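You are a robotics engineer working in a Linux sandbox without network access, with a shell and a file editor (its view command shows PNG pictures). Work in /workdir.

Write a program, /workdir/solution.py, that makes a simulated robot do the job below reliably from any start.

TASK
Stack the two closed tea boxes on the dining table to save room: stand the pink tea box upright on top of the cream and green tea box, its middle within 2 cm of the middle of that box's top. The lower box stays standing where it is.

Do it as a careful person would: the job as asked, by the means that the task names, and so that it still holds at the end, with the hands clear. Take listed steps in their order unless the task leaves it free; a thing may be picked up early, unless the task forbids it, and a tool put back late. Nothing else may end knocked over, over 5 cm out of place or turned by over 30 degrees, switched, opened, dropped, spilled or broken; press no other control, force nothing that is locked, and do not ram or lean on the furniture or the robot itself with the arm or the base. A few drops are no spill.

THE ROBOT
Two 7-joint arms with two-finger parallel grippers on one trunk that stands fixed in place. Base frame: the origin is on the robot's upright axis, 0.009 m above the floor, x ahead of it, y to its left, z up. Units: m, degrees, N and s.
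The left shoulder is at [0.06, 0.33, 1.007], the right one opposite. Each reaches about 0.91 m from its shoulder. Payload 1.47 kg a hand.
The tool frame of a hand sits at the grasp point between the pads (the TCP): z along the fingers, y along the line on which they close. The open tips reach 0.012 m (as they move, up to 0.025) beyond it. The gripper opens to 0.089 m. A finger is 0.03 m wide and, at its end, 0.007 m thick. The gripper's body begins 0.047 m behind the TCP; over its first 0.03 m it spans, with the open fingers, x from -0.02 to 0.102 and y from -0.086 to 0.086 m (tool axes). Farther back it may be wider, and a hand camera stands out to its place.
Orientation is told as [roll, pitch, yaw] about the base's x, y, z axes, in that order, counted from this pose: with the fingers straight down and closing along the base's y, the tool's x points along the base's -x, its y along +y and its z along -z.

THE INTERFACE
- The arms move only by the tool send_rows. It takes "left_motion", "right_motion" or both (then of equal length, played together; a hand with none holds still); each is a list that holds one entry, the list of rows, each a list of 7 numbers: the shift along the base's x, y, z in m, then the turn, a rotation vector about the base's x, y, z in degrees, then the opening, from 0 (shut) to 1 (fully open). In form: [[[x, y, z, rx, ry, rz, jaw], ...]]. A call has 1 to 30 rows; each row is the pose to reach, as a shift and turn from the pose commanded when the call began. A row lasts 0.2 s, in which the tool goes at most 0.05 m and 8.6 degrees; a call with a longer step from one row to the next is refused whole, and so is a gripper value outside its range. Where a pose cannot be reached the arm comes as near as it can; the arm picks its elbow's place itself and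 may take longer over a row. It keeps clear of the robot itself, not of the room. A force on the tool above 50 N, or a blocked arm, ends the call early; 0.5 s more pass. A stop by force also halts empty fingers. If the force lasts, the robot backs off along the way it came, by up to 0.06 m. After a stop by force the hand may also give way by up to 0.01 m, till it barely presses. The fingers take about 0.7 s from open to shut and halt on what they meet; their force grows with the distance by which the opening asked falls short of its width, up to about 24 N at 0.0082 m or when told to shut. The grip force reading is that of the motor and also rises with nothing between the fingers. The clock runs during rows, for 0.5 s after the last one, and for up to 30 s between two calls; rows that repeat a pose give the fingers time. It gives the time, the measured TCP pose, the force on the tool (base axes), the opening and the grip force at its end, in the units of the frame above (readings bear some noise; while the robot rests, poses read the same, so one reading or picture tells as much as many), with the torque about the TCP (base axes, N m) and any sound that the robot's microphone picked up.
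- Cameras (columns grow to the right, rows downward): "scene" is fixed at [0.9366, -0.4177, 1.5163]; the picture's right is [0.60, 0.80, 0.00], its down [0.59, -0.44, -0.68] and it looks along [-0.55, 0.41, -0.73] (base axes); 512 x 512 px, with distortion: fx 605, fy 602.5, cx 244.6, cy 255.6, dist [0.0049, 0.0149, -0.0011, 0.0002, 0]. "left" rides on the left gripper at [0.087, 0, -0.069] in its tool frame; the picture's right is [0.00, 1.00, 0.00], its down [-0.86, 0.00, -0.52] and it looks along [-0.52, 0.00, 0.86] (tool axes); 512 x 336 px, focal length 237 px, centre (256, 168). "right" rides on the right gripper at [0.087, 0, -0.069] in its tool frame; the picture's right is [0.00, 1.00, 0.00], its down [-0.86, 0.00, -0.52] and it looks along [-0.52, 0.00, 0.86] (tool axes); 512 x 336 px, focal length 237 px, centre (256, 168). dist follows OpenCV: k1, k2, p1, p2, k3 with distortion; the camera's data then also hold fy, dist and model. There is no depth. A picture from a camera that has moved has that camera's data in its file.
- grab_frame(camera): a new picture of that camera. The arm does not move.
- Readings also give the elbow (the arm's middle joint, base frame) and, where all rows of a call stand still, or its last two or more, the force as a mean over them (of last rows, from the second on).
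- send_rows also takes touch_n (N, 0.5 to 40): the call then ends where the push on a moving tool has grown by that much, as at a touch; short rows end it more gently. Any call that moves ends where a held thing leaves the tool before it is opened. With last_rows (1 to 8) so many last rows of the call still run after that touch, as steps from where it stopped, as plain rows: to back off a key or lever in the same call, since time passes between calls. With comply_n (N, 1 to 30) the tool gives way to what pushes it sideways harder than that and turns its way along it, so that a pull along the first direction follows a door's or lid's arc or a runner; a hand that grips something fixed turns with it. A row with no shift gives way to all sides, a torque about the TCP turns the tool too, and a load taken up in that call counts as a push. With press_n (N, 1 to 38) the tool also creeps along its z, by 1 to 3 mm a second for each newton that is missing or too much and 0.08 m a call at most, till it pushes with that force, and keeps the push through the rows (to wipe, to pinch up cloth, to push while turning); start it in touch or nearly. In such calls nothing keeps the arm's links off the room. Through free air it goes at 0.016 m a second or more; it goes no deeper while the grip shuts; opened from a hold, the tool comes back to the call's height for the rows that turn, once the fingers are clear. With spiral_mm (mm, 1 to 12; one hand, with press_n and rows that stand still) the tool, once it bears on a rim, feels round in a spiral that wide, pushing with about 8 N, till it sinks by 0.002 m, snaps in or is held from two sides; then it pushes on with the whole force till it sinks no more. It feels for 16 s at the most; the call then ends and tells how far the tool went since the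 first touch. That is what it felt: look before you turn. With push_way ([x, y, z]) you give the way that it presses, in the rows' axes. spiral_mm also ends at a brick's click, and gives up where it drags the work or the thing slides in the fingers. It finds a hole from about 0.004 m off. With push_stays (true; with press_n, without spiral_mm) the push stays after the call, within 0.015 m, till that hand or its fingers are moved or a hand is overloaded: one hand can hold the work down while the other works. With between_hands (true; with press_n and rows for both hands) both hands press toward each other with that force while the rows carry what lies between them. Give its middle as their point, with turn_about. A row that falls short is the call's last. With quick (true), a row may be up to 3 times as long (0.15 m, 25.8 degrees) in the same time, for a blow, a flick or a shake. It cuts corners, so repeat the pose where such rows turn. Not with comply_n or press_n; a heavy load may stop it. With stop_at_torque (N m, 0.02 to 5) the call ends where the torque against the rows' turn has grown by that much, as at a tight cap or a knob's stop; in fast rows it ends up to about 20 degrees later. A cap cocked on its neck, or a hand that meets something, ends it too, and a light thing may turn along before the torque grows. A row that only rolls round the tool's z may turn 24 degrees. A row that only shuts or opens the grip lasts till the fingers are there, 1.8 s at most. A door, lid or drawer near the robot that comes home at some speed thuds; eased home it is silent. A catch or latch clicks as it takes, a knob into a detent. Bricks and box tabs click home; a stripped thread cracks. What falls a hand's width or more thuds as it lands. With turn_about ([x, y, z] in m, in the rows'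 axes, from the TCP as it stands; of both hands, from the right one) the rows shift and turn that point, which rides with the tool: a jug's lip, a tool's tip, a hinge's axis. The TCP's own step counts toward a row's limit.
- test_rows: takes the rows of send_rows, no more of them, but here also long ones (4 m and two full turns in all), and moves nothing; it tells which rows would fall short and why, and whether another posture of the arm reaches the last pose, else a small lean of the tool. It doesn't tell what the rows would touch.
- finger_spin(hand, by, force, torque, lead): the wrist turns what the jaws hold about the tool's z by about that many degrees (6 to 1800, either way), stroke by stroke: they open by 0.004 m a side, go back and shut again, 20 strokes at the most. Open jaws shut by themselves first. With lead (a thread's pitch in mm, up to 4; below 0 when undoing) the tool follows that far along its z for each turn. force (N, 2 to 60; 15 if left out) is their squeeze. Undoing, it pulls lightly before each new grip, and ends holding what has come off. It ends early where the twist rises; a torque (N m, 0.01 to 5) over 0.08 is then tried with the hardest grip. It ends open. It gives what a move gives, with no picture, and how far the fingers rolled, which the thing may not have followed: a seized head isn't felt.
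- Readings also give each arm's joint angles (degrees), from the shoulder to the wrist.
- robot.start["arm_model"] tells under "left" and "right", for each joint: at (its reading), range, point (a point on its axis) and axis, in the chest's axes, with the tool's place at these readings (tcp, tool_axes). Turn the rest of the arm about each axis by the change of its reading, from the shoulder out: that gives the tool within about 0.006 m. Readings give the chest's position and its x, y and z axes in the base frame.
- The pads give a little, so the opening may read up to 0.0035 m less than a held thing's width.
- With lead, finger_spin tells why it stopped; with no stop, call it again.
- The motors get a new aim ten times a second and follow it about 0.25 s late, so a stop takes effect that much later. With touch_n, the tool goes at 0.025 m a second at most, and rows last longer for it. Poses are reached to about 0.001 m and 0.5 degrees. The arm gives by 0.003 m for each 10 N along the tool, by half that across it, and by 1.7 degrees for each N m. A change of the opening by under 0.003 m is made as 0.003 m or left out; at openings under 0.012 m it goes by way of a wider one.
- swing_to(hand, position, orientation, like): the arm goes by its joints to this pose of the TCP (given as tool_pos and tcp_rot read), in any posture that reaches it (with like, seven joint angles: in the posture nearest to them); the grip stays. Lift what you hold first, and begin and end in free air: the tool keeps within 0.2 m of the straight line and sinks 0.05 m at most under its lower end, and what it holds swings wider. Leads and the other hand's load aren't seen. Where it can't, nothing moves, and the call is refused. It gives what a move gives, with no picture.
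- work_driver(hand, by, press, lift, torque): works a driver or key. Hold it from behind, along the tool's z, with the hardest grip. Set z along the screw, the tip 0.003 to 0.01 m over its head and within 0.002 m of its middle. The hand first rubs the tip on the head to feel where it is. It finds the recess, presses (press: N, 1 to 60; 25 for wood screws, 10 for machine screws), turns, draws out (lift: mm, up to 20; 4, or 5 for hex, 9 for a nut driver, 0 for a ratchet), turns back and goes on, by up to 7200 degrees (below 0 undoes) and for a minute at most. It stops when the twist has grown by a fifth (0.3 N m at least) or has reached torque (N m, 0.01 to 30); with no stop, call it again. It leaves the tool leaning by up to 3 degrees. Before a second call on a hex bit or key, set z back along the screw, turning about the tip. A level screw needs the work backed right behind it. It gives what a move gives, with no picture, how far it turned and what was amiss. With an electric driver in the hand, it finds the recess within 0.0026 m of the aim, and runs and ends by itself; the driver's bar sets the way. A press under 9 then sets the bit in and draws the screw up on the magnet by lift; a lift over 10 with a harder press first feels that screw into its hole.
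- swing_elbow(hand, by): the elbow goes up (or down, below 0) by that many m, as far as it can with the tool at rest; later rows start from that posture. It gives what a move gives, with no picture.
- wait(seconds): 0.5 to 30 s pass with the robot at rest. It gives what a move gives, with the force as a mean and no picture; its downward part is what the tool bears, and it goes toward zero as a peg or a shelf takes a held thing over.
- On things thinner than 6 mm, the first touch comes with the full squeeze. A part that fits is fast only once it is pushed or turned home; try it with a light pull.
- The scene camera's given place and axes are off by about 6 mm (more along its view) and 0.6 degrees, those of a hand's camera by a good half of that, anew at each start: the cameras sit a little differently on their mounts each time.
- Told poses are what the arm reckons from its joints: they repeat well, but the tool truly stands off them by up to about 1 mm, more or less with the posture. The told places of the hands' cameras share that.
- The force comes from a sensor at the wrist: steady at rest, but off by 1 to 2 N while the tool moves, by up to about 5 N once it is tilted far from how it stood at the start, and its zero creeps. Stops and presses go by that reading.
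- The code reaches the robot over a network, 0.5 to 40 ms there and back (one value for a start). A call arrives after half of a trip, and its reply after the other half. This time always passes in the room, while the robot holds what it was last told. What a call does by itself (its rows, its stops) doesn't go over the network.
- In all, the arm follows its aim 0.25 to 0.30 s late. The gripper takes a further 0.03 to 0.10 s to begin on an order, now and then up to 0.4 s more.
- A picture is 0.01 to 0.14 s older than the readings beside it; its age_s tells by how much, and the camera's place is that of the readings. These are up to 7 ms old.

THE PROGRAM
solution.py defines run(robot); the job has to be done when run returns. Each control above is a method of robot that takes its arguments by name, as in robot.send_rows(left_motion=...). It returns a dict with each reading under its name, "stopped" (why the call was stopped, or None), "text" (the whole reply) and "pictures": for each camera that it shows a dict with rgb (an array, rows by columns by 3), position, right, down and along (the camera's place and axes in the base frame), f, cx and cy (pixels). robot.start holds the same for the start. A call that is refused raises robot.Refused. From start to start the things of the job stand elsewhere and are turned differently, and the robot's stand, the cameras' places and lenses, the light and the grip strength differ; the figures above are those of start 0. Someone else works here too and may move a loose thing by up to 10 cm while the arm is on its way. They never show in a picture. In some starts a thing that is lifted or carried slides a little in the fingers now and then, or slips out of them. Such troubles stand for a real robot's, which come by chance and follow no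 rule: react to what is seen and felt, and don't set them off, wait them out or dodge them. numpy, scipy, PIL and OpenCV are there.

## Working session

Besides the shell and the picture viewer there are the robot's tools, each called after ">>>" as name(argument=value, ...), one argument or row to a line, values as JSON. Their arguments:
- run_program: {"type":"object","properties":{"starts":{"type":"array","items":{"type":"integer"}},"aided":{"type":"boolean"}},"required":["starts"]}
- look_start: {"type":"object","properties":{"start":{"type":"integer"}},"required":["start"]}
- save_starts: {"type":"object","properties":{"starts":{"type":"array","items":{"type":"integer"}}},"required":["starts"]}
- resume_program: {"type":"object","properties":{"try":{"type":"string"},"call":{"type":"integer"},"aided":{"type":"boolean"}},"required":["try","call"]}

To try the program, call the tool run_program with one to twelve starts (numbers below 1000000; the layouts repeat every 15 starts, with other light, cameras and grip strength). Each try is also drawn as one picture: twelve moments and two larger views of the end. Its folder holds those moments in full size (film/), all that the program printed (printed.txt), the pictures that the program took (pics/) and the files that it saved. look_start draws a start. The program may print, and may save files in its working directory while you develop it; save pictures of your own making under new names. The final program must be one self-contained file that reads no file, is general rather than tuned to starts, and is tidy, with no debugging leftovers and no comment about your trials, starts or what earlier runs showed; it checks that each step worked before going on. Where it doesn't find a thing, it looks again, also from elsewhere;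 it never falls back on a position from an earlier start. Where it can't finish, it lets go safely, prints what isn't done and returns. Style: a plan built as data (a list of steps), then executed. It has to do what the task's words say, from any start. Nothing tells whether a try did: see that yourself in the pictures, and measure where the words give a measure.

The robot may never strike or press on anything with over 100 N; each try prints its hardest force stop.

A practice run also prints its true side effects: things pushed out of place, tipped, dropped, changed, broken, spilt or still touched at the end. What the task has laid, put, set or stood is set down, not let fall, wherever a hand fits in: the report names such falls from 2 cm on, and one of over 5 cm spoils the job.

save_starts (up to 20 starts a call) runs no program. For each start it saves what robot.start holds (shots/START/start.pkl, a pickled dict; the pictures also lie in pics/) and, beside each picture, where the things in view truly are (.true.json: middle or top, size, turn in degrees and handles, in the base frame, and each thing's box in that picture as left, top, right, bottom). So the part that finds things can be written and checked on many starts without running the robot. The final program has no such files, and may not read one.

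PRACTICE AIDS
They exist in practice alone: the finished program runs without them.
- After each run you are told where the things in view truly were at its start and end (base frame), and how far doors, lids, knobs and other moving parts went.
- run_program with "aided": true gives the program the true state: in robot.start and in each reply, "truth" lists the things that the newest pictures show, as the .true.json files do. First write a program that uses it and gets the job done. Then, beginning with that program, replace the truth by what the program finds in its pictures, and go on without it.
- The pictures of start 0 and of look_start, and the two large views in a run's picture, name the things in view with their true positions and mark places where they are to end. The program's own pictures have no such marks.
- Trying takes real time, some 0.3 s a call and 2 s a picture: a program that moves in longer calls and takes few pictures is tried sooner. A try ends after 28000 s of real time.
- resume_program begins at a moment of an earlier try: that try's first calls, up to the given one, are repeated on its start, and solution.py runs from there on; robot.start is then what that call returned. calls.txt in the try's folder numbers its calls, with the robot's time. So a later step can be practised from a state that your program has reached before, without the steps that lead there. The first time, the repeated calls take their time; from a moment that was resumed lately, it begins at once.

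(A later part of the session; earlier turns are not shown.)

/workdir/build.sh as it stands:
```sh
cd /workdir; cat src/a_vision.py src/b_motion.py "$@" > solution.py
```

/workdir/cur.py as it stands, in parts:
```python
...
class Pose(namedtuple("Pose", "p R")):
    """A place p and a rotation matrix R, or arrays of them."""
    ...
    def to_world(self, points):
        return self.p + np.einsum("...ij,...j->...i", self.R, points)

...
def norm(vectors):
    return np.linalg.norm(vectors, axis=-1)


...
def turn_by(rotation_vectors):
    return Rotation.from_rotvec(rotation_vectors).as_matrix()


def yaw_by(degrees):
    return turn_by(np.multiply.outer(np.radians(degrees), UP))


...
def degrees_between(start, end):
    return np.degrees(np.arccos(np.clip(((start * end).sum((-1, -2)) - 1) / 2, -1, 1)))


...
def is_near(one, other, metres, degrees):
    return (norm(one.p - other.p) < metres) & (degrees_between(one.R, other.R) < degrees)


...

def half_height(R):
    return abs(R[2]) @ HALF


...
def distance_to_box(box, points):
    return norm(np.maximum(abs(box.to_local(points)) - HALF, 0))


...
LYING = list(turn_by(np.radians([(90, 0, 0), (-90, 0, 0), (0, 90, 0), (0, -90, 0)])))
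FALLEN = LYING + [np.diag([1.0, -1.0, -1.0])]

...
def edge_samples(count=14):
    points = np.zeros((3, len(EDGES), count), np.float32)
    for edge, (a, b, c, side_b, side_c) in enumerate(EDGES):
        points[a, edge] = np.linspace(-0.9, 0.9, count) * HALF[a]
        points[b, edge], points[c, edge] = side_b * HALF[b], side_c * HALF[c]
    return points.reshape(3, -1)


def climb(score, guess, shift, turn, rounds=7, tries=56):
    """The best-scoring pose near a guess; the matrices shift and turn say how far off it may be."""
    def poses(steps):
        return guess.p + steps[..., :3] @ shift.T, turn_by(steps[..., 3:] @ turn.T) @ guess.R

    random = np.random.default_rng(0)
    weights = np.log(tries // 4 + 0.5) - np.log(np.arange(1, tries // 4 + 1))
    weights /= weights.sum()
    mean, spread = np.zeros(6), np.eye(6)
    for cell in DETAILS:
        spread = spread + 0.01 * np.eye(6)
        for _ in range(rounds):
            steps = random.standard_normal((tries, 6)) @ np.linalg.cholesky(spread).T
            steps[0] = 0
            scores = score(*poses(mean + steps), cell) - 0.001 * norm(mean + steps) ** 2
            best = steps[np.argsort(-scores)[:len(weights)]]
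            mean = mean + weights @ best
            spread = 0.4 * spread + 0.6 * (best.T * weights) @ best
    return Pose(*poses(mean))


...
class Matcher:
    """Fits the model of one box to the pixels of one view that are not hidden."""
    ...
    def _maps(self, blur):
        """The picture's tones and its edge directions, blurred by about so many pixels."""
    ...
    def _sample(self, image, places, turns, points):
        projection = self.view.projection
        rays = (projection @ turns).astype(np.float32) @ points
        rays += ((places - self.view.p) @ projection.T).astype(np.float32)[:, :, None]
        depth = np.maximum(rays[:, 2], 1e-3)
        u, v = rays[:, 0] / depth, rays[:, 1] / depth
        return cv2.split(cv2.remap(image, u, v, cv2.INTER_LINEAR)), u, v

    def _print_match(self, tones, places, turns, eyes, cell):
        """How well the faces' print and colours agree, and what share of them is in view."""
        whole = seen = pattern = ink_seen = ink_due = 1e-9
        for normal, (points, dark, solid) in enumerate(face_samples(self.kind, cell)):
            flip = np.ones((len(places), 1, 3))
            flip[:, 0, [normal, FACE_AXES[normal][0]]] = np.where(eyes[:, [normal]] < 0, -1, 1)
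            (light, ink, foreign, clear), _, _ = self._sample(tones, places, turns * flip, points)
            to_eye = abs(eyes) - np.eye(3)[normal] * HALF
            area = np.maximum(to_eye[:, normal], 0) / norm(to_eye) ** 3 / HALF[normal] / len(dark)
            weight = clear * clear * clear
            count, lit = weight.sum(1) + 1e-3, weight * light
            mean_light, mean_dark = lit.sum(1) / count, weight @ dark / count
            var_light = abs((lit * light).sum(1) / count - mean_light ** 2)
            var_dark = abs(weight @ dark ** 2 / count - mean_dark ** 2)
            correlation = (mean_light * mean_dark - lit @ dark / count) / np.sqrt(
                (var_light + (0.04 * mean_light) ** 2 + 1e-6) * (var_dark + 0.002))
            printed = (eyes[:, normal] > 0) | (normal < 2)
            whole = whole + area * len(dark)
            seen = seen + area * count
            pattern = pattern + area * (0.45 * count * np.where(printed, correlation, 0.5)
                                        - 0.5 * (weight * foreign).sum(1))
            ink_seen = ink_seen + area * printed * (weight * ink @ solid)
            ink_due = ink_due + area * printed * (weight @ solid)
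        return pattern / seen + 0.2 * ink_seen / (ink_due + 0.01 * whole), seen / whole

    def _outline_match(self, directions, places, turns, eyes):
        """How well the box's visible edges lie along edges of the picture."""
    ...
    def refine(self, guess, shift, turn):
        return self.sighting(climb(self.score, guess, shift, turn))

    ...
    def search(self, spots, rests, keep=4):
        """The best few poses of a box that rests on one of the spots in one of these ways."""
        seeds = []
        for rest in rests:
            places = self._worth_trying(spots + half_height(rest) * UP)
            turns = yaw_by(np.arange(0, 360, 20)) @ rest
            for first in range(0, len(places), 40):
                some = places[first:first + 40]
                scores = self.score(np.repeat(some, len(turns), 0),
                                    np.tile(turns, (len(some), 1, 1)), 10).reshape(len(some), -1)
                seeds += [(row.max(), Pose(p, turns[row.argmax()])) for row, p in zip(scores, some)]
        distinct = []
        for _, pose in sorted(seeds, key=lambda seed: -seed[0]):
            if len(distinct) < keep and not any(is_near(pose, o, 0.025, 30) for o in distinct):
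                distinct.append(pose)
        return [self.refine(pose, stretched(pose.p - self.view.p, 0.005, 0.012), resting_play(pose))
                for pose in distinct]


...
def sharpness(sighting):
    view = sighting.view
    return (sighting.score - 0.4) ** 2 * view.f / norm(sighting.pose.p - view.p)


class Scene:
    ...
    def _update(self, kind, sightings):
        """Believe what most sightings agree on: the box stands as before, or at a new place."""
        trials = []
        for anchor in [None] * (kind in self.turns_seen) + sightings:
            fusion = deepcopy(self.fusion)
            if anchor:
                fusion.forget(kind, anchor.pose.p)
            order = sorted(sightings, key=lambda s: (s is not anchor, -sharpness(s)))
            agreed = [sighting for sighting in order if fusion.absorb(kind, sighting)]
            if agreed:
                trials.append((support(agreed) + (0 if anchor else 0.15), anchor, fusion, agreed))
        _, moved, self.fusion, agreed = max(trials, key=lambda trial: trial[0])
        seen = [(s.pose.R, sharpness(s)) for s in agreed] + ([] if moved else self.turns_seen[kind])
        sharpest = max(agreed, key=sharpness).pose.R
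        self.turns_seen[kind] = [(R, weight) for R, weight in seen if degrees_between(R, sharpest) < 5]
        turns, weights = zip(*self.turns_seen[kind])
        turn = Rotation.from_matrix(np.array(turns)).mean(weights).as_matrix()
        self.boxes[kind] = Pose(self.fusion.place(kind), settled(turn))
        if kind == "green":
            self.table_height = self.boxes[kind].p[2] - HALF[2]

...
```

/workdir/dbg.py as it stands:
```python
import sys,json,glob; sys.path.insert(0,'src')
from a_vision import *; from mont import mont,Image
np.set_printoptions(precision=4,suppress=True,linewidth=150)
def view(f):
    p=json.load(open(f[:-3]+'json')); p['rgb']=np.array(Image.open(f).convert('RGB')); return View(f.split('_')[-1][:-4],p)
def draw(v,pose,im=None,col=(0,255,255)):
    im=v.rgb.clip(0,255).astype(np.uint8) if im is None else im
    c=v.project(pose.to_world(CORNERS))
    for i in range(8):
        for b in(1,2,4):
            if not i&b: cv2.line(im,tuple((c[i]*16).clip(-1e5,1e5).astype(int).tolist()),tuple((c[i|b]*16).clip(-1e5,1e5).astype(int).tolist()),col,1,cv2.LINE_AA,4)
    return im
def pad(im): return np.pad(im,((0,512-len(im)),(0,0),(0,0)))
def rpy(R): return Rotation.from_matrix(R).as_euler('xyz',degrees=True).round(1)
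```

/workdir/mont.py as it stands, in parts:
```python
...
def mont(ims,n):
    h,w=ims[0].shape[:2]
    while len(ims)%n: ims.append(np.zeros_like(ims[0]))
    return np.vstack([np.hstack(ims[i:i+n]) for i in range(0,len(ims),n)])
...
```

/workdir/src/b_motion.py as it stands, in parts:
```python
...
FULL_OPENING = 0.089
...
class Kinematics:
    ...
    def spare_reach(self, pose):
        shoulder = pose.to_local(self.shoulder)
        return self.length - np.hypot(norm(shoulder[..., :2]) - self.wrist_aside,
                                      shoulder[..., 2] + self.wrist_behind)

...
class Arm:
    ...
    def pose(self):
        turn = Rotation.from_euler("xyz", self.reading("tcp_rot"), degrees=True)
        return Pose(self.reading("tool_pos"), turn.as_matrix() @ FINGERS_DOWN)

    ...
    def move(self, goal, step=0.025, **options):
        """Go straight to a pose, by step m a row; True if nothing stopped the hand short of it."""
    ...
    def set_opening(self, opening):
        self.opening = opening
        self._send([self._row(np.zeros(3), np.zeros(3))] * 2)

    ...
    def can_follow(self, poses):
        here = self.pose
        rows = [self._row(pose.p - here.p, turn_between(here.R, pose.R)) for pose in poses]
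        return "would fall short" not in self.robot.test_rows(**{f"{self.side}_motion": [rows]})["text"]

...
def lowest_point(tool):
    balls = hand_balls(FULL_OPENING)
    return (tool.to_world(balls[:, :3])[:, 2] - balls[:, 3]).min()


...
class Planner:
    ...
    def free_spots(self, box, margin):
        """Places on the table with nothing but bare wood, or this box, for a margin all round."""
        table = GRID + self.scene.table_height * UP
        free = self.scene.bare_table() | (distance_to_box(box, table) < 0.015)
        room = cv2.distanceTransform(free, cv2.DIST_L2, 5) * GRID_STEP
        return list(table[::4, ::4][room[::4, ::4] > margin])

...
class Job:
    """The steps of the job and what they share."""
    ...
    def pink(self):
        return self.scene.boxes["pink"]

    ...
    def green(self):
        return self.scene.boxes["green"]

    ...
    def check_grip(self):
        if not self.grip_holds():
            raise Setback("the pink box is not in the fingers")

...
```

View /workdir/runs/013_start14/film.png

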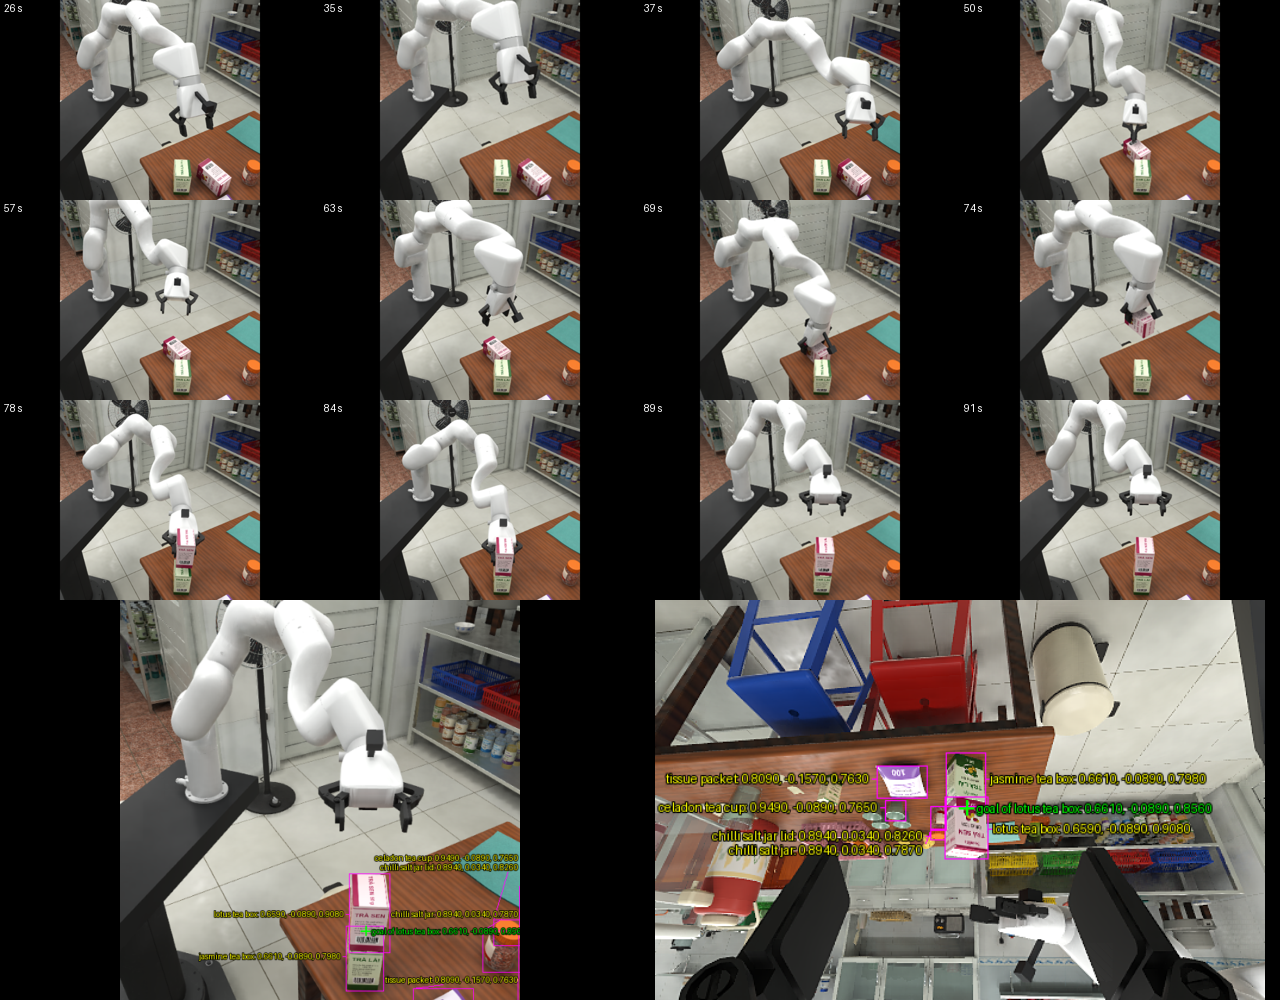

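```bash
cd /workdir && cut -c1-190 runs/013_start14/log.txt
```

```text
     saw green [ 0.6594 -0.0901  0.797 ] rpy [  0.    0.  108.8] s0.85 l0.81 r0.71 
     saw pink [ 0.7643 -0.0274  0.7786] rpy [31.8 90.   0. ] s0.87 l0.95 
[27.7] find both tea boxes ok=True cpu=5.4
[27.7] choose hand, grasp and goal ok=False cpu=0.7
Could not choose hand, grasp and goal: no grasp within reach leads to the stack.
[27.7] choose where to drag the pink box ok=True cpu=0.2 left [ 0.6697 -0.0101  1.0966] rpy [-179.7  -30.4  -47.9] w 0.0888 0.0 [0.3, -0.5, 0.1]
   grasp 0 lean 145 goal [0.584  0.048  0.7786] rpy [31.8 90.   0. ] False pinch z -0.008
[34.9] post the free hand to watch ok=True cpu=0.0 left [ 0.6699 -0.0099  1.0976] rpy [-179.7  -30.5  -47.9] w 0.0888 0.1 [-0.3, -0.4, 0.1]
[37.1] hover over the pink box ok=True cpu=0.0 left [0.755  0.0074 0.9489] rpy [179.6 -54.9 -74.6] w 0.0888 0.2 [-0.6, -0.6, 0.5]
     saw green [ 0.6593 -0.0892  0.7995] rpy [  0.    0.  108.8] s0.86 l0.61 r0.71 
     saw pink [ 0.7625 -0.0266  0.78  ] rpy [31.8 90.   0. ] s0.87 l0.98 
[37.1] look at both boxes from near by ok=True cpu=0.4 left [0.755  0.0074 0.9489] rpy [179.6 -54.9 -74.6] w 0.0888 0.2 [-0.6, -0.6, 0.5]
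     ! 43.7 [ 0.7595 -0.0134  0.8389] [-0.5 -0.9  0.7] ['stopped in row 13 (left hand): the force on the tool changed by as much as was asked']
[49.8] drag the pink box ok=True cpu=0.0 left [0.5807 0.062  0.8381] rpy [-179.9  -55.3  -75. ] w 0.0 21.7 [0.9, -0.7, 2.4]
[52.9] let go safely ok=True cpu=0.0 left [0.5735 0.0847 0.9504] rpy [180.  -55.1 -74.9] w 0.0888 0.1 [-0.3, -0.8, 0.6]
     saw green [ 0.659  -0.0881  0.7992] rpy [  0.    0.  108.8] s0.84 l0.79 r0.76 
     saw pink [0.6019 0.0388 0.781 ] rpy [148.3 -90.    0. ] s0.69 r0.82 l0.99 
[52.9] check the drag ok=True cpu=4.8 left [0.5735 0.0847 0.9504] rpy [180.  -55.1 -74.9] w 0.0888 0.1 [-0.3, -0.8, 0.6]
[52.9] let go safely ok=True cpu=0.0 left [0.5735 0.0847 0.9504] rpy [180.  -55.1 -74.9] w 0.0888 0.1 [-0.3, -0.8, 0.6]
     saw green [ 0.6593 -0.0878  0.799 ] rpy [  0.    0.  108.8] s0.84 l0.78 r0.76 
     saw pink [0.6022 0.0388 0.7809] rpy [148.3 -90.    0. ] s0.83 l0.98 r0.82 
[52.9] find both tea boxes ok=True cpu=0.4 left [0.5735 0.0847 0.9504] rpy [180.  -55.1 -74.9] w 0.0888 0.1 [-0.3, -0.8, 0.6]
[52.9] choose hand, grasp and goal ok=True cpu=0.7 left [0.5735 0.0847 0.9504] rpy [180.  -55.1 -74.9] w 0.0888 0.1 [-0.3, -0.8, 0.6]
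   grasp 0.055 lean 80 goal [ 0.6593 -0.0878  0.909 ] rpy [  0.    0.  108.8] True pinch z -0.026
[59.7] post the free hand to watch ok=True cpu=0.0 left [0.5736 0.0847 0.9504] rpy [180.  -55.1 -74.9] w 0.0888 0.0 [-0.3, -0.6, 0.4]
[62.6] hover over the pink box ok=True cpu=0.0 left [0.585  0.0494 0.9506] rpy [-179.9    9.9  -31.8] w 0.0888 0.0 [-0.1, 0.1, 0.1]
     saw green [ 0.6594 -0.0877  0.799 ] rpy [  0.    0.  108.8] s0.85 r0.76 
     saw pink [0.6033 0.0387 0.7791] rpy [148.3 -90.    0. ] s0.83 l0.95 r0.82 
[62.6] look at both boxes from near by ok=True cpu=0.3 left [0.585  0.0494 0.9506] rpy [-179.9    9.9  -31.8] w 0.0888 0.0 [-0.1, 0.1, 0.1]
     saw pink [0.6033 0.0387 0.7791] rpy [148.3 -90.    0. ] r0.74 
[68.7] reach round the pink box ok=True cpu=0.2 left [0.5813 0.0519 0.793 ] rpy [180.  10. -32.] w 0.0888 0.1 [-0.4, 0.2, 0.2]
[72.1] grip the pink box ok=True cpu=0.0 left [0.5815 0.0518 0.7932] rpy [180.  10. -32.] w 0.0522 13.2 [-0.4, 0.0, 2.5]
     held True [0.604  0.0408 0.9484] rpy [-153.7  -88.9  -57.9] s0.46 l0.17 r0.75 slid [0.9 2.2 0. ] 1.0 
     saw green [ 0.6602 -0.0875  0.7977] rpy [  0.    0.  108.8] s0.86 r0.76 
[74.4] lift the pink box ok=True cpu=0.5 left [0.5814 0.0522 0.9621] rpy [180.   10.1 -31.9] w 0.0522 13.5 [-0.3, 0.0, -1.2]
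     held True [ 0.6625 -0.0904  0.9493] rpy [  0.7  -2.3 108.5] s0.55 l0.49 r0.72 slid [ 1.7 -2.8  0.9] 2.4 
     saw green [ 0.6603 -0.0875  0.7977] rpy [  0.    0.  108.8] s0.85 r0.73 
[78.5] carry the pink box over its goal ok=True cpu=0.6 left [ 0.6545 -0.0756  0.923 ] rpy [-177.5  -80.7  -74.2] w 0.0522 12.8 [-0.5, -0.6, -0.5]
     ! 83.6 [ 0.6533 -0.0737  0.8797] [-0.3 -0.7  1.1] ['stopped in row 9 (left hand): the force on the tool changed by as much as was asked']
     held True [ 0.6609 -0.0874  0.9071] rpy [  1.1   0.3 108.7] s0.59 l0.43 r0.70 slid [0.1 0.2 0.4] 1.1 
     saw green [ 0.6604 -0.0875  0.7977] rpy [  0.    0.  108.6] s0.85 r0.75 
[83.6] set the pink box down ok=True cpu=0.5 left [ 0.6533 -0.0737  0.8797] rpy [-172.3  -82.8  -78.8] w 0.0525 13.0 [-0.3, -0.7, 1.1]
[88.9] let go and clear the hand ok=True cpu=0.0 left [ 0.6429 -0.046   1.0675] rpy [-172.  -83.  -79.] w 0.0884 0.1 [-0.5, -1.4, 1.1]
     saw green [ 0.6604 -0.0874  0.7977] rpy [  0.    0.  108.4] s0.85 r0.76 
     saw pink [ 0.664  -0.0849  0.9077] rpy [  0.    0.  108.5] s0.63 l0.54 r0.74 
[90.4] check the result ok=True cpu=0.4 left [ 0.6434 -0.0459  1.0671] rpy [-172.2  -83.1  -78.8] w 0.0884 0.0 [-0.5, -1.0, 0.4]
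Done: the pink box stands on the green one, 4 mm from the middle of its top.
```

```bash
cd /workdir && ls runs/013_start14/pics/*.png | tr '\n' ' '; cat mont.py; python3 - <<'E'
import glob,numpy as np
from PIL import Image
fs=sorted(glob.glob('runs/013_start14/pics/*.png'))[-12:]
ims=[np.array(Image.open(f).convert('RGB')) for f in fs]
ims=[np.pad(i,((0,512-len(i)),(0,0),(0,0))) for i in ims]
Image.fromarray(np.vstack([np.hstack(ims[i:i+3]) for i in (0,3,9)])).save('v.png')
E
```

```text
runs/013_start14/pics/031_scene.png runs/013_start14/pics/032_left.png runs/013_start14/pics/033_right.png runs/013_start14/pics/038_scene.png runs/013_start14/pics/039_left.png runs/013_start14/pics/040_right.png runs/013_start14/pics/049_scene.png runs/013_start14/pics/050_left.png runs/013_start14/pics/051_right.png runs/013_start14/pics/052_scene.png runs/013_start14/pics/053_left.png runs/013_start14/pics/054_right.png runs/013_start14/pics/059_scene.png runs/013_start14/pics/060_left.png runs/013_start14/pics/061_right.png runs/013_start14/pics/065_scene.png runs/013_start14/pics/066_left.png runs/013_start14/pics/067_right.png runs/013_start14/pics/072_scene.png runs/013_start14/pics/073_left.png runs/013_start14/pics/074_right.png runs/013_start14/pics/077_scene.png runs/013_start14/pics/078_left.png runs/013_start14/pics/079_right.png runs/013_start14/pics/083_scene.png runs/013_start14/pics/084_left.png runs/013_start14/pics/085_right.png runs/013_start14/pics/091_scene.png runs/013_start14/pics/092_left.png runs/013_start14/pics/093_right.png import pickle,numpy as np,cv2,sys
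from PIL import Image
def mont(ims,n):
    h,w=ims[0].shape[:2]
    while len(ims)%n: ims.append(np.zeros_like(ims[0]))
    return np.vstack([np.hstack(ims[i:i+n]) for i in range(0,len(ims),n)])
if __name__=='__main__':
  for c in ['scene','left','right']:
    ims=[]
    for s in range(16):
        d=pickle.load(open(f'shots/{s}/start.pkl','rb'))
        im=np.ascontiguousarray(d['pictures'][c]['rgb']).copy()
        cv2.putText(im,str(s),(5,25),0,0.9,(255,255,0),2)
        ims.append(im)
    Image.fromarray(mont(ims,4)).save(f'm_{c}.png')
```

View /workdir/v.png

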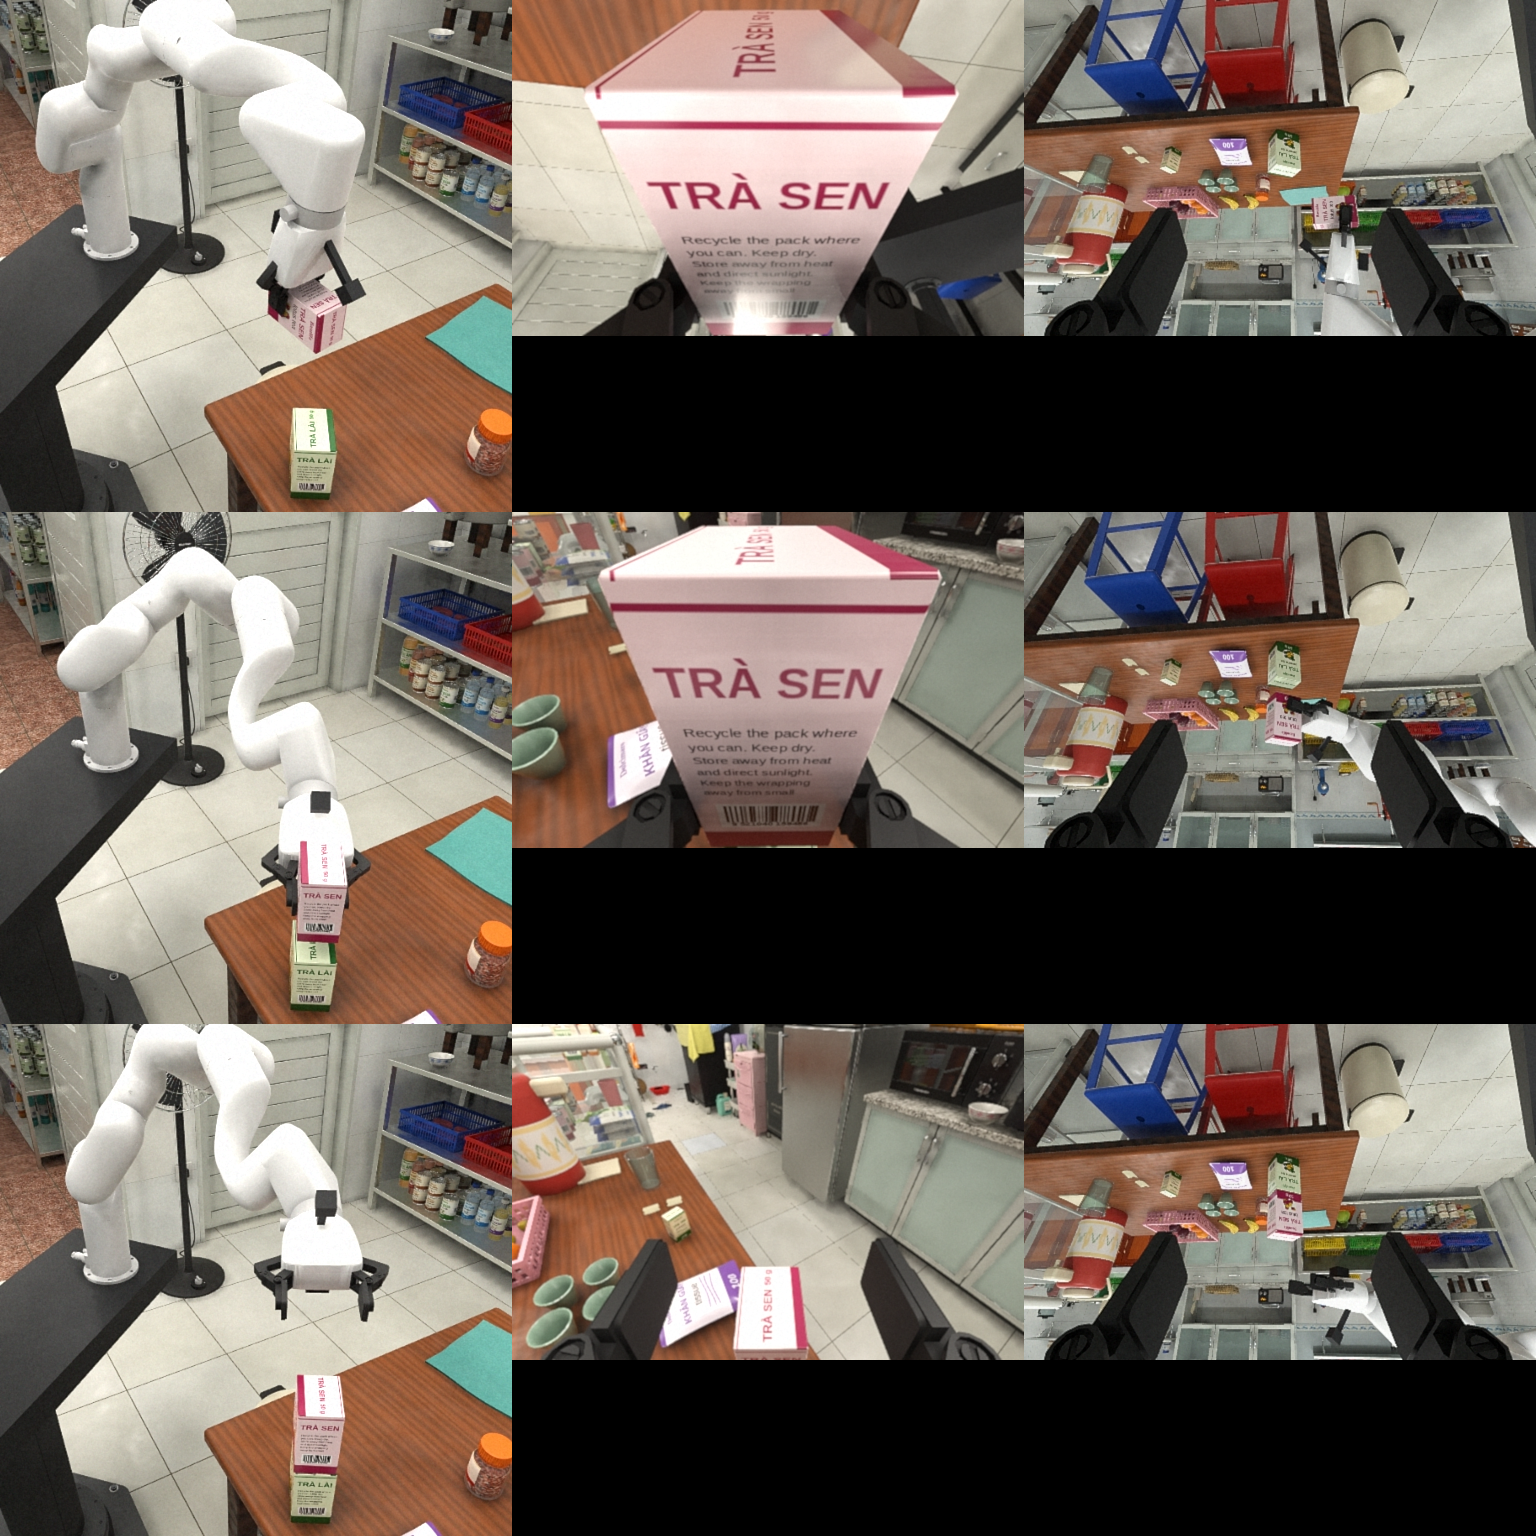

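```bash
cd /workdir && cat > t10.py <<'E'
from dbg import *
D='runs/013_start14/pics/'
out=[]
def parts(m,pose):
    v=m.view; P,R=pose.p[None],pose.R[None]
    tones,dirs=m._maps(0.00035*3*v.f/norm(pose.p-v.p)); eyes=np.einsum("nij,ni->nj",R,v.p-P)
    return m._print_match(tones,P,R,eyes,3),m._outline_match(dirs,P,R,eyes)
for f,g in (('091_scene',Pose(np.array([.659,-.089,.908]),yaw_by(109))),('091_scene',Pose(np.array([.659,-.089,.908]),yaw_by(-71))),('092_left',Pose(np.array([.659,-.089,.908]),yaw_by(109))),('092_left',Pose(np.array([.659,-.089,.908]),yaw_by(-71))),('078_left',Pose(np.array([.661,-.089,.949]),yaw_by(109))),('078_left',Pose(np.array([.661,-.089,.949]),yaw_by(-71)))):
    v=view(D+f+'.png'); m=Matcher(v,'pink',v.fingers.copy())
    s=m.refine(g,np.eye(3)*.006,np.eye(3)*.03); print(f,s.score,s.pose.p,rpy(s.pose.R),parts(m,s.pose))
    out.append(pad(draw(v,s.pose)))
Image.fromarray(mont(out,3)).save('v.png')
E
python3 t10.py
```

```text
091_scene 0.6335608259065738 [ 0.662  -0.0883  0.9021] [  3.5  -0.3 108.6] ((array([0.4413]), array([1.])), array([0.3495]))
091_scene 0.8784151036126412 [ 0.6616 -0.0912  0.9052] [  0.5   0.9 -72.2] ((array([0.5791]), array([1.])), array([0.5441]))
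092_left 0.5351715036500112 [ 0.6647 -0.0834  0.9085] [  0.4   1.  109.6] ((array([0.319]), array([0.8115])), array([0.393]))
092_left 0.906797218502654 [ 0.6568 -0.0841  0.9102] [ -0.1   0.1 -71.2] ((array([0.5887]), array([0.7973])), array([0.5783]))
078_left 0.5274469102905233 [ 0.6582 -0.0901  0.9511] [ -0.   -2.6 108.9] ((array([0.2844]), array([0.9815])), array([0.4418]))
078_left 0.6192877284645522 [ 0.6579 -0.0897  0.9512] [  0.5   2.2 -70.9] ((array([0.379]), array([0.9776])), array([0.4369]))
```

```bash
cd /workdir && python3 - <<'E'
b=open('src/a_vision.py').read()
def rep(x,y,n=1):
    global b
    assert b.count(x)==1,x
    b=b.replace(x,y)
rep('''def half_height(R):''','''def nearest_twin(box, other):
    """A box looks the same after a half turn; of the two poses, the one nearer to another."""
    twin = Pose(box.p, box.R * (-1, -1, 1))
    return min(box, twin, key=lambda pose: degrees_between(pose.R, other.R))


def half_height(R):''')
rep('FALLEN = LYING + [','FALLEN = LYING[::2] + [')
rep('''            (light, ink, foreign, clear), _, _ = self._sample(tones, places, turns * flip, points)
''','''            channels, _, _ = self._sample(tones, places, turns * flip, points)
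            light, ink, foreign, clear = way_round(channels, dark) if normal == 2 else channels
''')
rep('''def climb(score''','''def way_round(channels, dark):
    """Samples of a lid, each row in the order in which it best follows the print."""
    light, clear = channels[0], channels[-1]
    mean_light = (clear * light).sum(1) / (clear.sum(1) + 1e-3)
    backward = clear * (light - mean_light[:, None]) @ (dark - dark[::-1]) > 0
    return [np.where(backward[:, None], channel[:, ::-1], channel) for channel in channels]


def climb(score''')
rep('''            if len(distinct) < keep and not any(is_near(pose, o, 0.025, 30) for o in distinct):
''','''            if len(distinct) < keep and not any(is_near(nearest_twin(pose, other), other, 0.025, 30)
                                                for other in distinct):
''')
rep('''        seen = [(s.pose.R, sharpness(s)) for s in agreed] + ([] if moved else self.turns_seen[kind])
        sharpest = max(agreed, key=sharpness).pose.R
        self.turns_seen[kind] = [(R, weight) for R, weight in seen if degrees_between(R, sharpest) < 5]
''','''        best = max(agreed, key=sharpness).pose
        best = nearest_twin(best, self.boxes.get(kind, best))
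        seen = [(nearest_twin(s.pose, best).R, sharpness(s)) for s in agreed]
        seen += [] if moved else self.turns_seen[kind]
        self.turns_seen[kind] = [(R, weight) for R, weight in seen if degrees_between(R, best.R) < 5]
''')
open('src/a_vision.py','w').write(b)
E
cat src/a_vision.py src/b_motion.py > cur.py; sh build.sh src/z_debug.py; python3 t10.py; cat t5.py; time python3 t5.py | tail -70
```

```text
091_scene 0.8784151036126413 [ 0.6616 -0.0912  0.9052] [ -0.5  -0.9 107.8] ((array([0.5791]), array([1.])), array([0.5441]))
091_scene 0.8784151036126412 [ 0.6616 -0.0912  0.9052] [  0.5   0.9 -72.2] ((array([0.5791]), array([1.])), array([0.5441]))
092_left 0.906797218502654 [ 0.6568 -0.0841  0.9102] [  0.1  -0.1 108.8] ((array([0.5887]), array([0.7973])), array([0.5783]))
092_left 0.906797218502654 [ 0.6568 -0.0841  0.9102] [ -0.1   0.1 -71.2] ((array([0.5887]), array([0.7973])), array([0.5783]))
078_left 0.6209044376670277 [ 0.6579 -0.0896  0.9513] [ -0.6  -2.2 108.9] ((array([0.3787]), array([0.9781])), array([0.4404]))
078_left 0.6209044376670277 [ 0.6579 -0.0896  0.9513] [  0.6   2.2 -71.1] ((array([0.3787]), array([0.9781])), array([0.4404]))
import sys,time; sys.path.insert(0,'src')
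from a_vision import *; from data import load
np.set_printoptions(precision=1,suppress=True,linewidth=150)
old=Scene._update
def upd(s,k,f): s.f=f; old(s,k,f)
Scene._update=upd
E=[];t0=time.time()
for s in range(60):
    d,T=load(s); sc=Scene(); sc.see([View(c,p) for c,p in d['pictures'].items()],np.zeros((0,4))); F={}
    for k in('green','pink'):
        if not sc.locate(k): print(s,k,'not found')
        else: F[k]=sc.f
    for k,b in sc.boxes.items():
        e=(b.p-T[k][0])*1000; a=degrees_between(b.R,T[k][1]); E.append([*e,a])
        if norm(e)>9 or a>3 or support(F[k])<.45: print(s,k,e,round(a,1),[(f.view.camera,round(float(f.score),2)) for f in F[k]])
print(time.time()-t0); print(np.mean(E,0),np.std(E,0))
2 green [ 7.6 -0.4 -9.2] 179.6 [('right', 0.58), ('left', 0.61), ('scene', 0.86)]
2 pink [ 2.8 -1.2 -8.7] 0.4 [('right', 0.76), ('left', 0.77), ('scene', 0.84)]
3 green [-1.8  3.7 -1.3] 179.8 [('scene', 0.76), ('left', 0.82)]
4 green [ 0.8 -1.4 -1.9] 178.8 [('right', 0.75), ('left', 0.79), ('scene', 0.81)]
4 pink [ 2.1 -0.7 -1.2] 179.0 [('right', 0.73), ('left', 0.75), ('scene', 0.8)]
5 green [12.6 -0.4 -4.6] 178.8 [('left', 0.71), ('right', 0.77)]
5 pink [7.8 1.6 1.6] 178.5 [('scene', 0.64), ('left', 0.79)]
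6 green [ 6.6  3.1 -3.5] 179.4 [('left', 0.54), ('right', 0.82), ('scene', 0.84)]
6 pink [-0.3 -0.1 -0.4] 179.4 [('left', 0.82), ('right', 0.84), ('scene', 0.86)]
7 green [ 0.  -0.5  4. ] 179.8 [('scene', 0.53), ('left', 0.62)]
7 pink [-1.7 -0.1  1.1] 179.9 [('right', 0.63), ('left', 0.73), ('scene', 0.83)]
8 pink [ 1.7 -1.9  6.3] 179.7 [('right', 0.82), ('scene', 0.82), ('left', 0.87)]
10 pink [ 1.4 -1.1 -0.9] 179.6 [('right', 0.81), ('scene', 0.82), ('left', 0.85)]
11 green [ 8.4  1.1 -1.4] 178.8 [('right', 0.78), ('left', 0.78), ('scene', 0.83)]
11 pink [ 3.9  1.2 -1.2] 179.7 [('right', 0.75), ('left', 0.81), ('scene', 0.81)]
15 green [ 1.7 -4.1 -2.2] 179.7 [('left', 0.66), ('right', 0.75), ('scene', 0.86)]
15 pink [-0.4 -4.4 -1.3] 179.4 [('left', 0.77), ('scene', 0.79), ('right', 0.79)]
16 green [10.  -0.9 -7.2] 1.6 [('right', 0.59), ('scene', 0.74)]
17 green [ 4.8 -0.2  1.2] 179.6 [('left', 0.72), ('scene', 0.81)]
17 pink [ 4.2 -3.6 -2.5] 179.8 [('right', 0.79), ('scene', 0.86), ('left', 0.93)]
18 green [-3.6  3.2  4.1] 179.4 [('left', 0.65), ('scene', 0.85)]
19 green [ 3.3 -2.4 -4.7] 179.4 [('scene', 0.64), ('right', 0.74), ('left', 0.76)]
19 pink [ 6.1 -2.2 -6.5] 179.6 [('right', 0.83), ('scene', 0.85), ('left', 0.87)]
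20 green [ 0.6 -2.3 -2.8] 179.9 [('right', 0.75), ('left', 0.79)]
20 pink [-1.4 -1.6 -3.5] 178.7 [('left', 0.83), ('scene', 0.92)]
21 green [ 0.3  1.4 -1.1] 179.9 [('right', 0.76), ('scene', 0.81)]
21 pink [-0.2 -0.3  3. ] 179.8 [('scene', 0.69), ('right', 0.81), ('left', 0.82)]
22 green [ 0.4  4.1 -3.9] 180.0 [('left', 0.72)]
23 pink [-0.7  2.   2.7] 179.6 [('left', 0.77), ('scene', 0.79), ('right', 0.85)]
24 green [-0.5  1.5 -1. ] 178.8 [('right', 0.65), ('scene', 0.66), ('left', 0.75)]
25 green [ 6.8  0.8 -5.6] 179.8 [('left', 0.81), ('scene', 0.83)]
26 green [1.3 0.8 2.4] 178.9 [('left', 0.72), ('right', 0.76), ('scene', 0.79)]
26 pink [ 0.5 -1.   1.3] 179.2 [('right', 0.75), ('left', 0.79), ('scene', 0.81)]
29 green [ 9.3 -4.3 -9.3] 179.6 [('right', 0.66), ('left', 0.79), ('scene', 0.81)]
30 green [ 2.7 -0.7 -1.2] 179.8 [('left', 0.69), ('right', 0.72), ('scene', 0.86)]
30 pink [ 1.9 -1.5 -0.8] 179.6 [('right', 0.74), ('left', 0.79), ('scene', 0.93)]
31 green [ 8.4 -3.9 -7.2] 1.6 [('left', 0.63), ('right', 0.7), ('scene', 0.85)]
33 green [  0.1 -10.5   0.6] 179.7 [('left', 0.58), ('scene', 0.78)]
34 green [-2.9  1.6 -0.8] 180.0 [('left', 0.74), ('scene', 0.79), ('right', 0.81)]
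35 pink [ 1.8  2.9 -3.2] 178.9 [('left', 0.86), ('scene', 0.88)]
36 green [ 7.1  5.3 -5. ] 179.8 [('scene', 0.66), ('right', 0.77)]
36 pink [-0.9 -0.1 -2.6] 179.6 [('right', 0.82), ('left', 0.85), ('scene', 0.88)]
37 green [ 7.7 -0.1 -2.6] 179.7 [('left', 0.74), ('scene', 0.79)]
37 pink [ 3.7  1.5 -0.2] 179.5 [('right', 0.77), ('left', 0.83), ('scene', 0.84)]
40 pink [-1.2 -1.7  5.6] 179.8 [('left', 0.85), ('scene', 0.85), ('right', 0.87)]
41 green [-0.9  0.5 -4.4] 179.8 [('scene', 0.73), ('right', 0.74), ('left', 0.78)]
41 pink [-2.6  0.3 -3. ] 179.9 [('scene', 0.76), ('left', 0.83), ('right', 0.88)]
44 green [  8.    5.8 -13.9] 0.6 [('right', 0.72), ('scene', 0.76)]
44 pink [ 7.8 -4.2 -2.2] 0.9 [('scene', 0.79), ('left', 0.8)]
45 green [ 4.3  3.5 -7.9] 179.3 [('right', 0.69), ('left', 0.72), ('scene', 0.75)]
46 green [  3.5  -1.  -11.1] 1.0 [('scene', 0.76), ('right', 0.84)]
46 pink [ 4.8 -1.4 -8.4] 0.5 [('left', 0.72), ('scene', 0.81), ('right', 0.82)]
48 green [ 1.4 -2.4 -5.3] 179.7 [('left', 0.76), ('scene', 0.83)]
48 pink [-0.5  0.9 -2.2] 179.8 [('right', 0.75), ('scene', 0.82), ('left', 0.9)]
49 green [ 1.  -2.2  0.8] 178.8 [('scene', 0.77), ('right', 0.77), ('left', 0.79)]
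49 pink [ 1.5 -2.2  1.2] 179.6 [('scene', 0.82), ('left', 0.84), ('right', 0.85)]
50 green [ 5.  -1.7 -5.4] 180.0 [('scene', 0.72), ('left', 0.76), ('right', 0.78)]
50 pink [ 4.2 -1.9 -5.2] 178.9 [('left', 0.83), ('scene', 0.88)]
51 green [ 6.5 -0.1 -7.7] 179.9 [('left', 0.69), ('scene', 0.78), ('right', 0.82)]
51 pink [ 1.6  0.1 -3.6] 179.8 [('scene', 0.8), ('right', 0.83), ('left', 0.87)]
52 green [ 1.9  0.1 -1.2] 179.2 [('left', 0.72), ('scene', 0.8)]
52 pink [ 4.5 -0.1 -2.5] 179.9 [('right', 0.72), ('left', 0.8), ('scene', 0.81)]
54 green [ 3.5 -1.6  0.2] 2.7 [('right', 0.66)]
54 pink [ 1.4 -1.   2.3] 178.9 [('scene', 0.8), ('left', 0.82), ('right', 0.84)]
55 green [ 1.6 -5.2 -3.4] 179.5 [('scene', 0.72), ('left', 0.76)]
55 pink [ 0.2 -2.8  0.4] 179.8 [('scene', 0.79), ('left', 0.8), ('right', 0.82)]
56 pink [ 0.6  0.8 -3.1] 179.7 [('right', 0.67), ('left', 0.76), ('scene', 0.8)]
58 green [ 2.2 -4.3 -1.3] 179.6 [('left', 0.83), ('scene', 0.87)]
94.59469652175903
[ 2.2 -0.8 -2.1 91.6] [ 3.2  2.5  3.5 89.4]
real	1m34.902s
user	1m36.779s
sys	0m2.723s
```

```bash
cd /workdir && cat > src/x_drop.py <<'E'

_state = {}
def _hook(job, step):
    if step.action is Job.carry and not _state:
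        _state['x'] = 1
        rng = np.random.default_rng(int(abs(job.pink.p[0]) * 1e7) % 100000)
        a = job.arm
        for _ in range(60):
            p = job.pink.p + (job.green.p - job.pink.p) * rng.uniform(0, .8) + rng.normal(0, .03, 3); p[2] = job.pink.p[2] - 0.02
            R = turn_by(yaw_by(rng.uniform(0, 360))[:, 0] * np.radians(rng.uniform(45, 80))) @ yaw_by(rng.uniform(-50, 50)) @ job.pink.R
            tool = Pose(p, R) @ job.grasp.tool
            free = np.array(job.planner.free_spots(job.taken_from, 0.06))
            if norm((free - p)[:, :2]).min() < 0.03 and lowest_point(tool) > job.scene.table_height + .125 and distance_to_box(job.green, Pose(p, R).to_world(edge_samples().T)).min() > .015 and a.kinematics.spare_reach(tool) > .02 and a.can_follow([tool]):
                a.move(tool); break
        o = a.opening; a.set_opening(FULL_OPENING); a.set_opening(o); print('INJECTED DROP')
        job.check_grip()
E
sh build.sh src/z_debug.py src/x_drop.py
```

```text
(no output)
```

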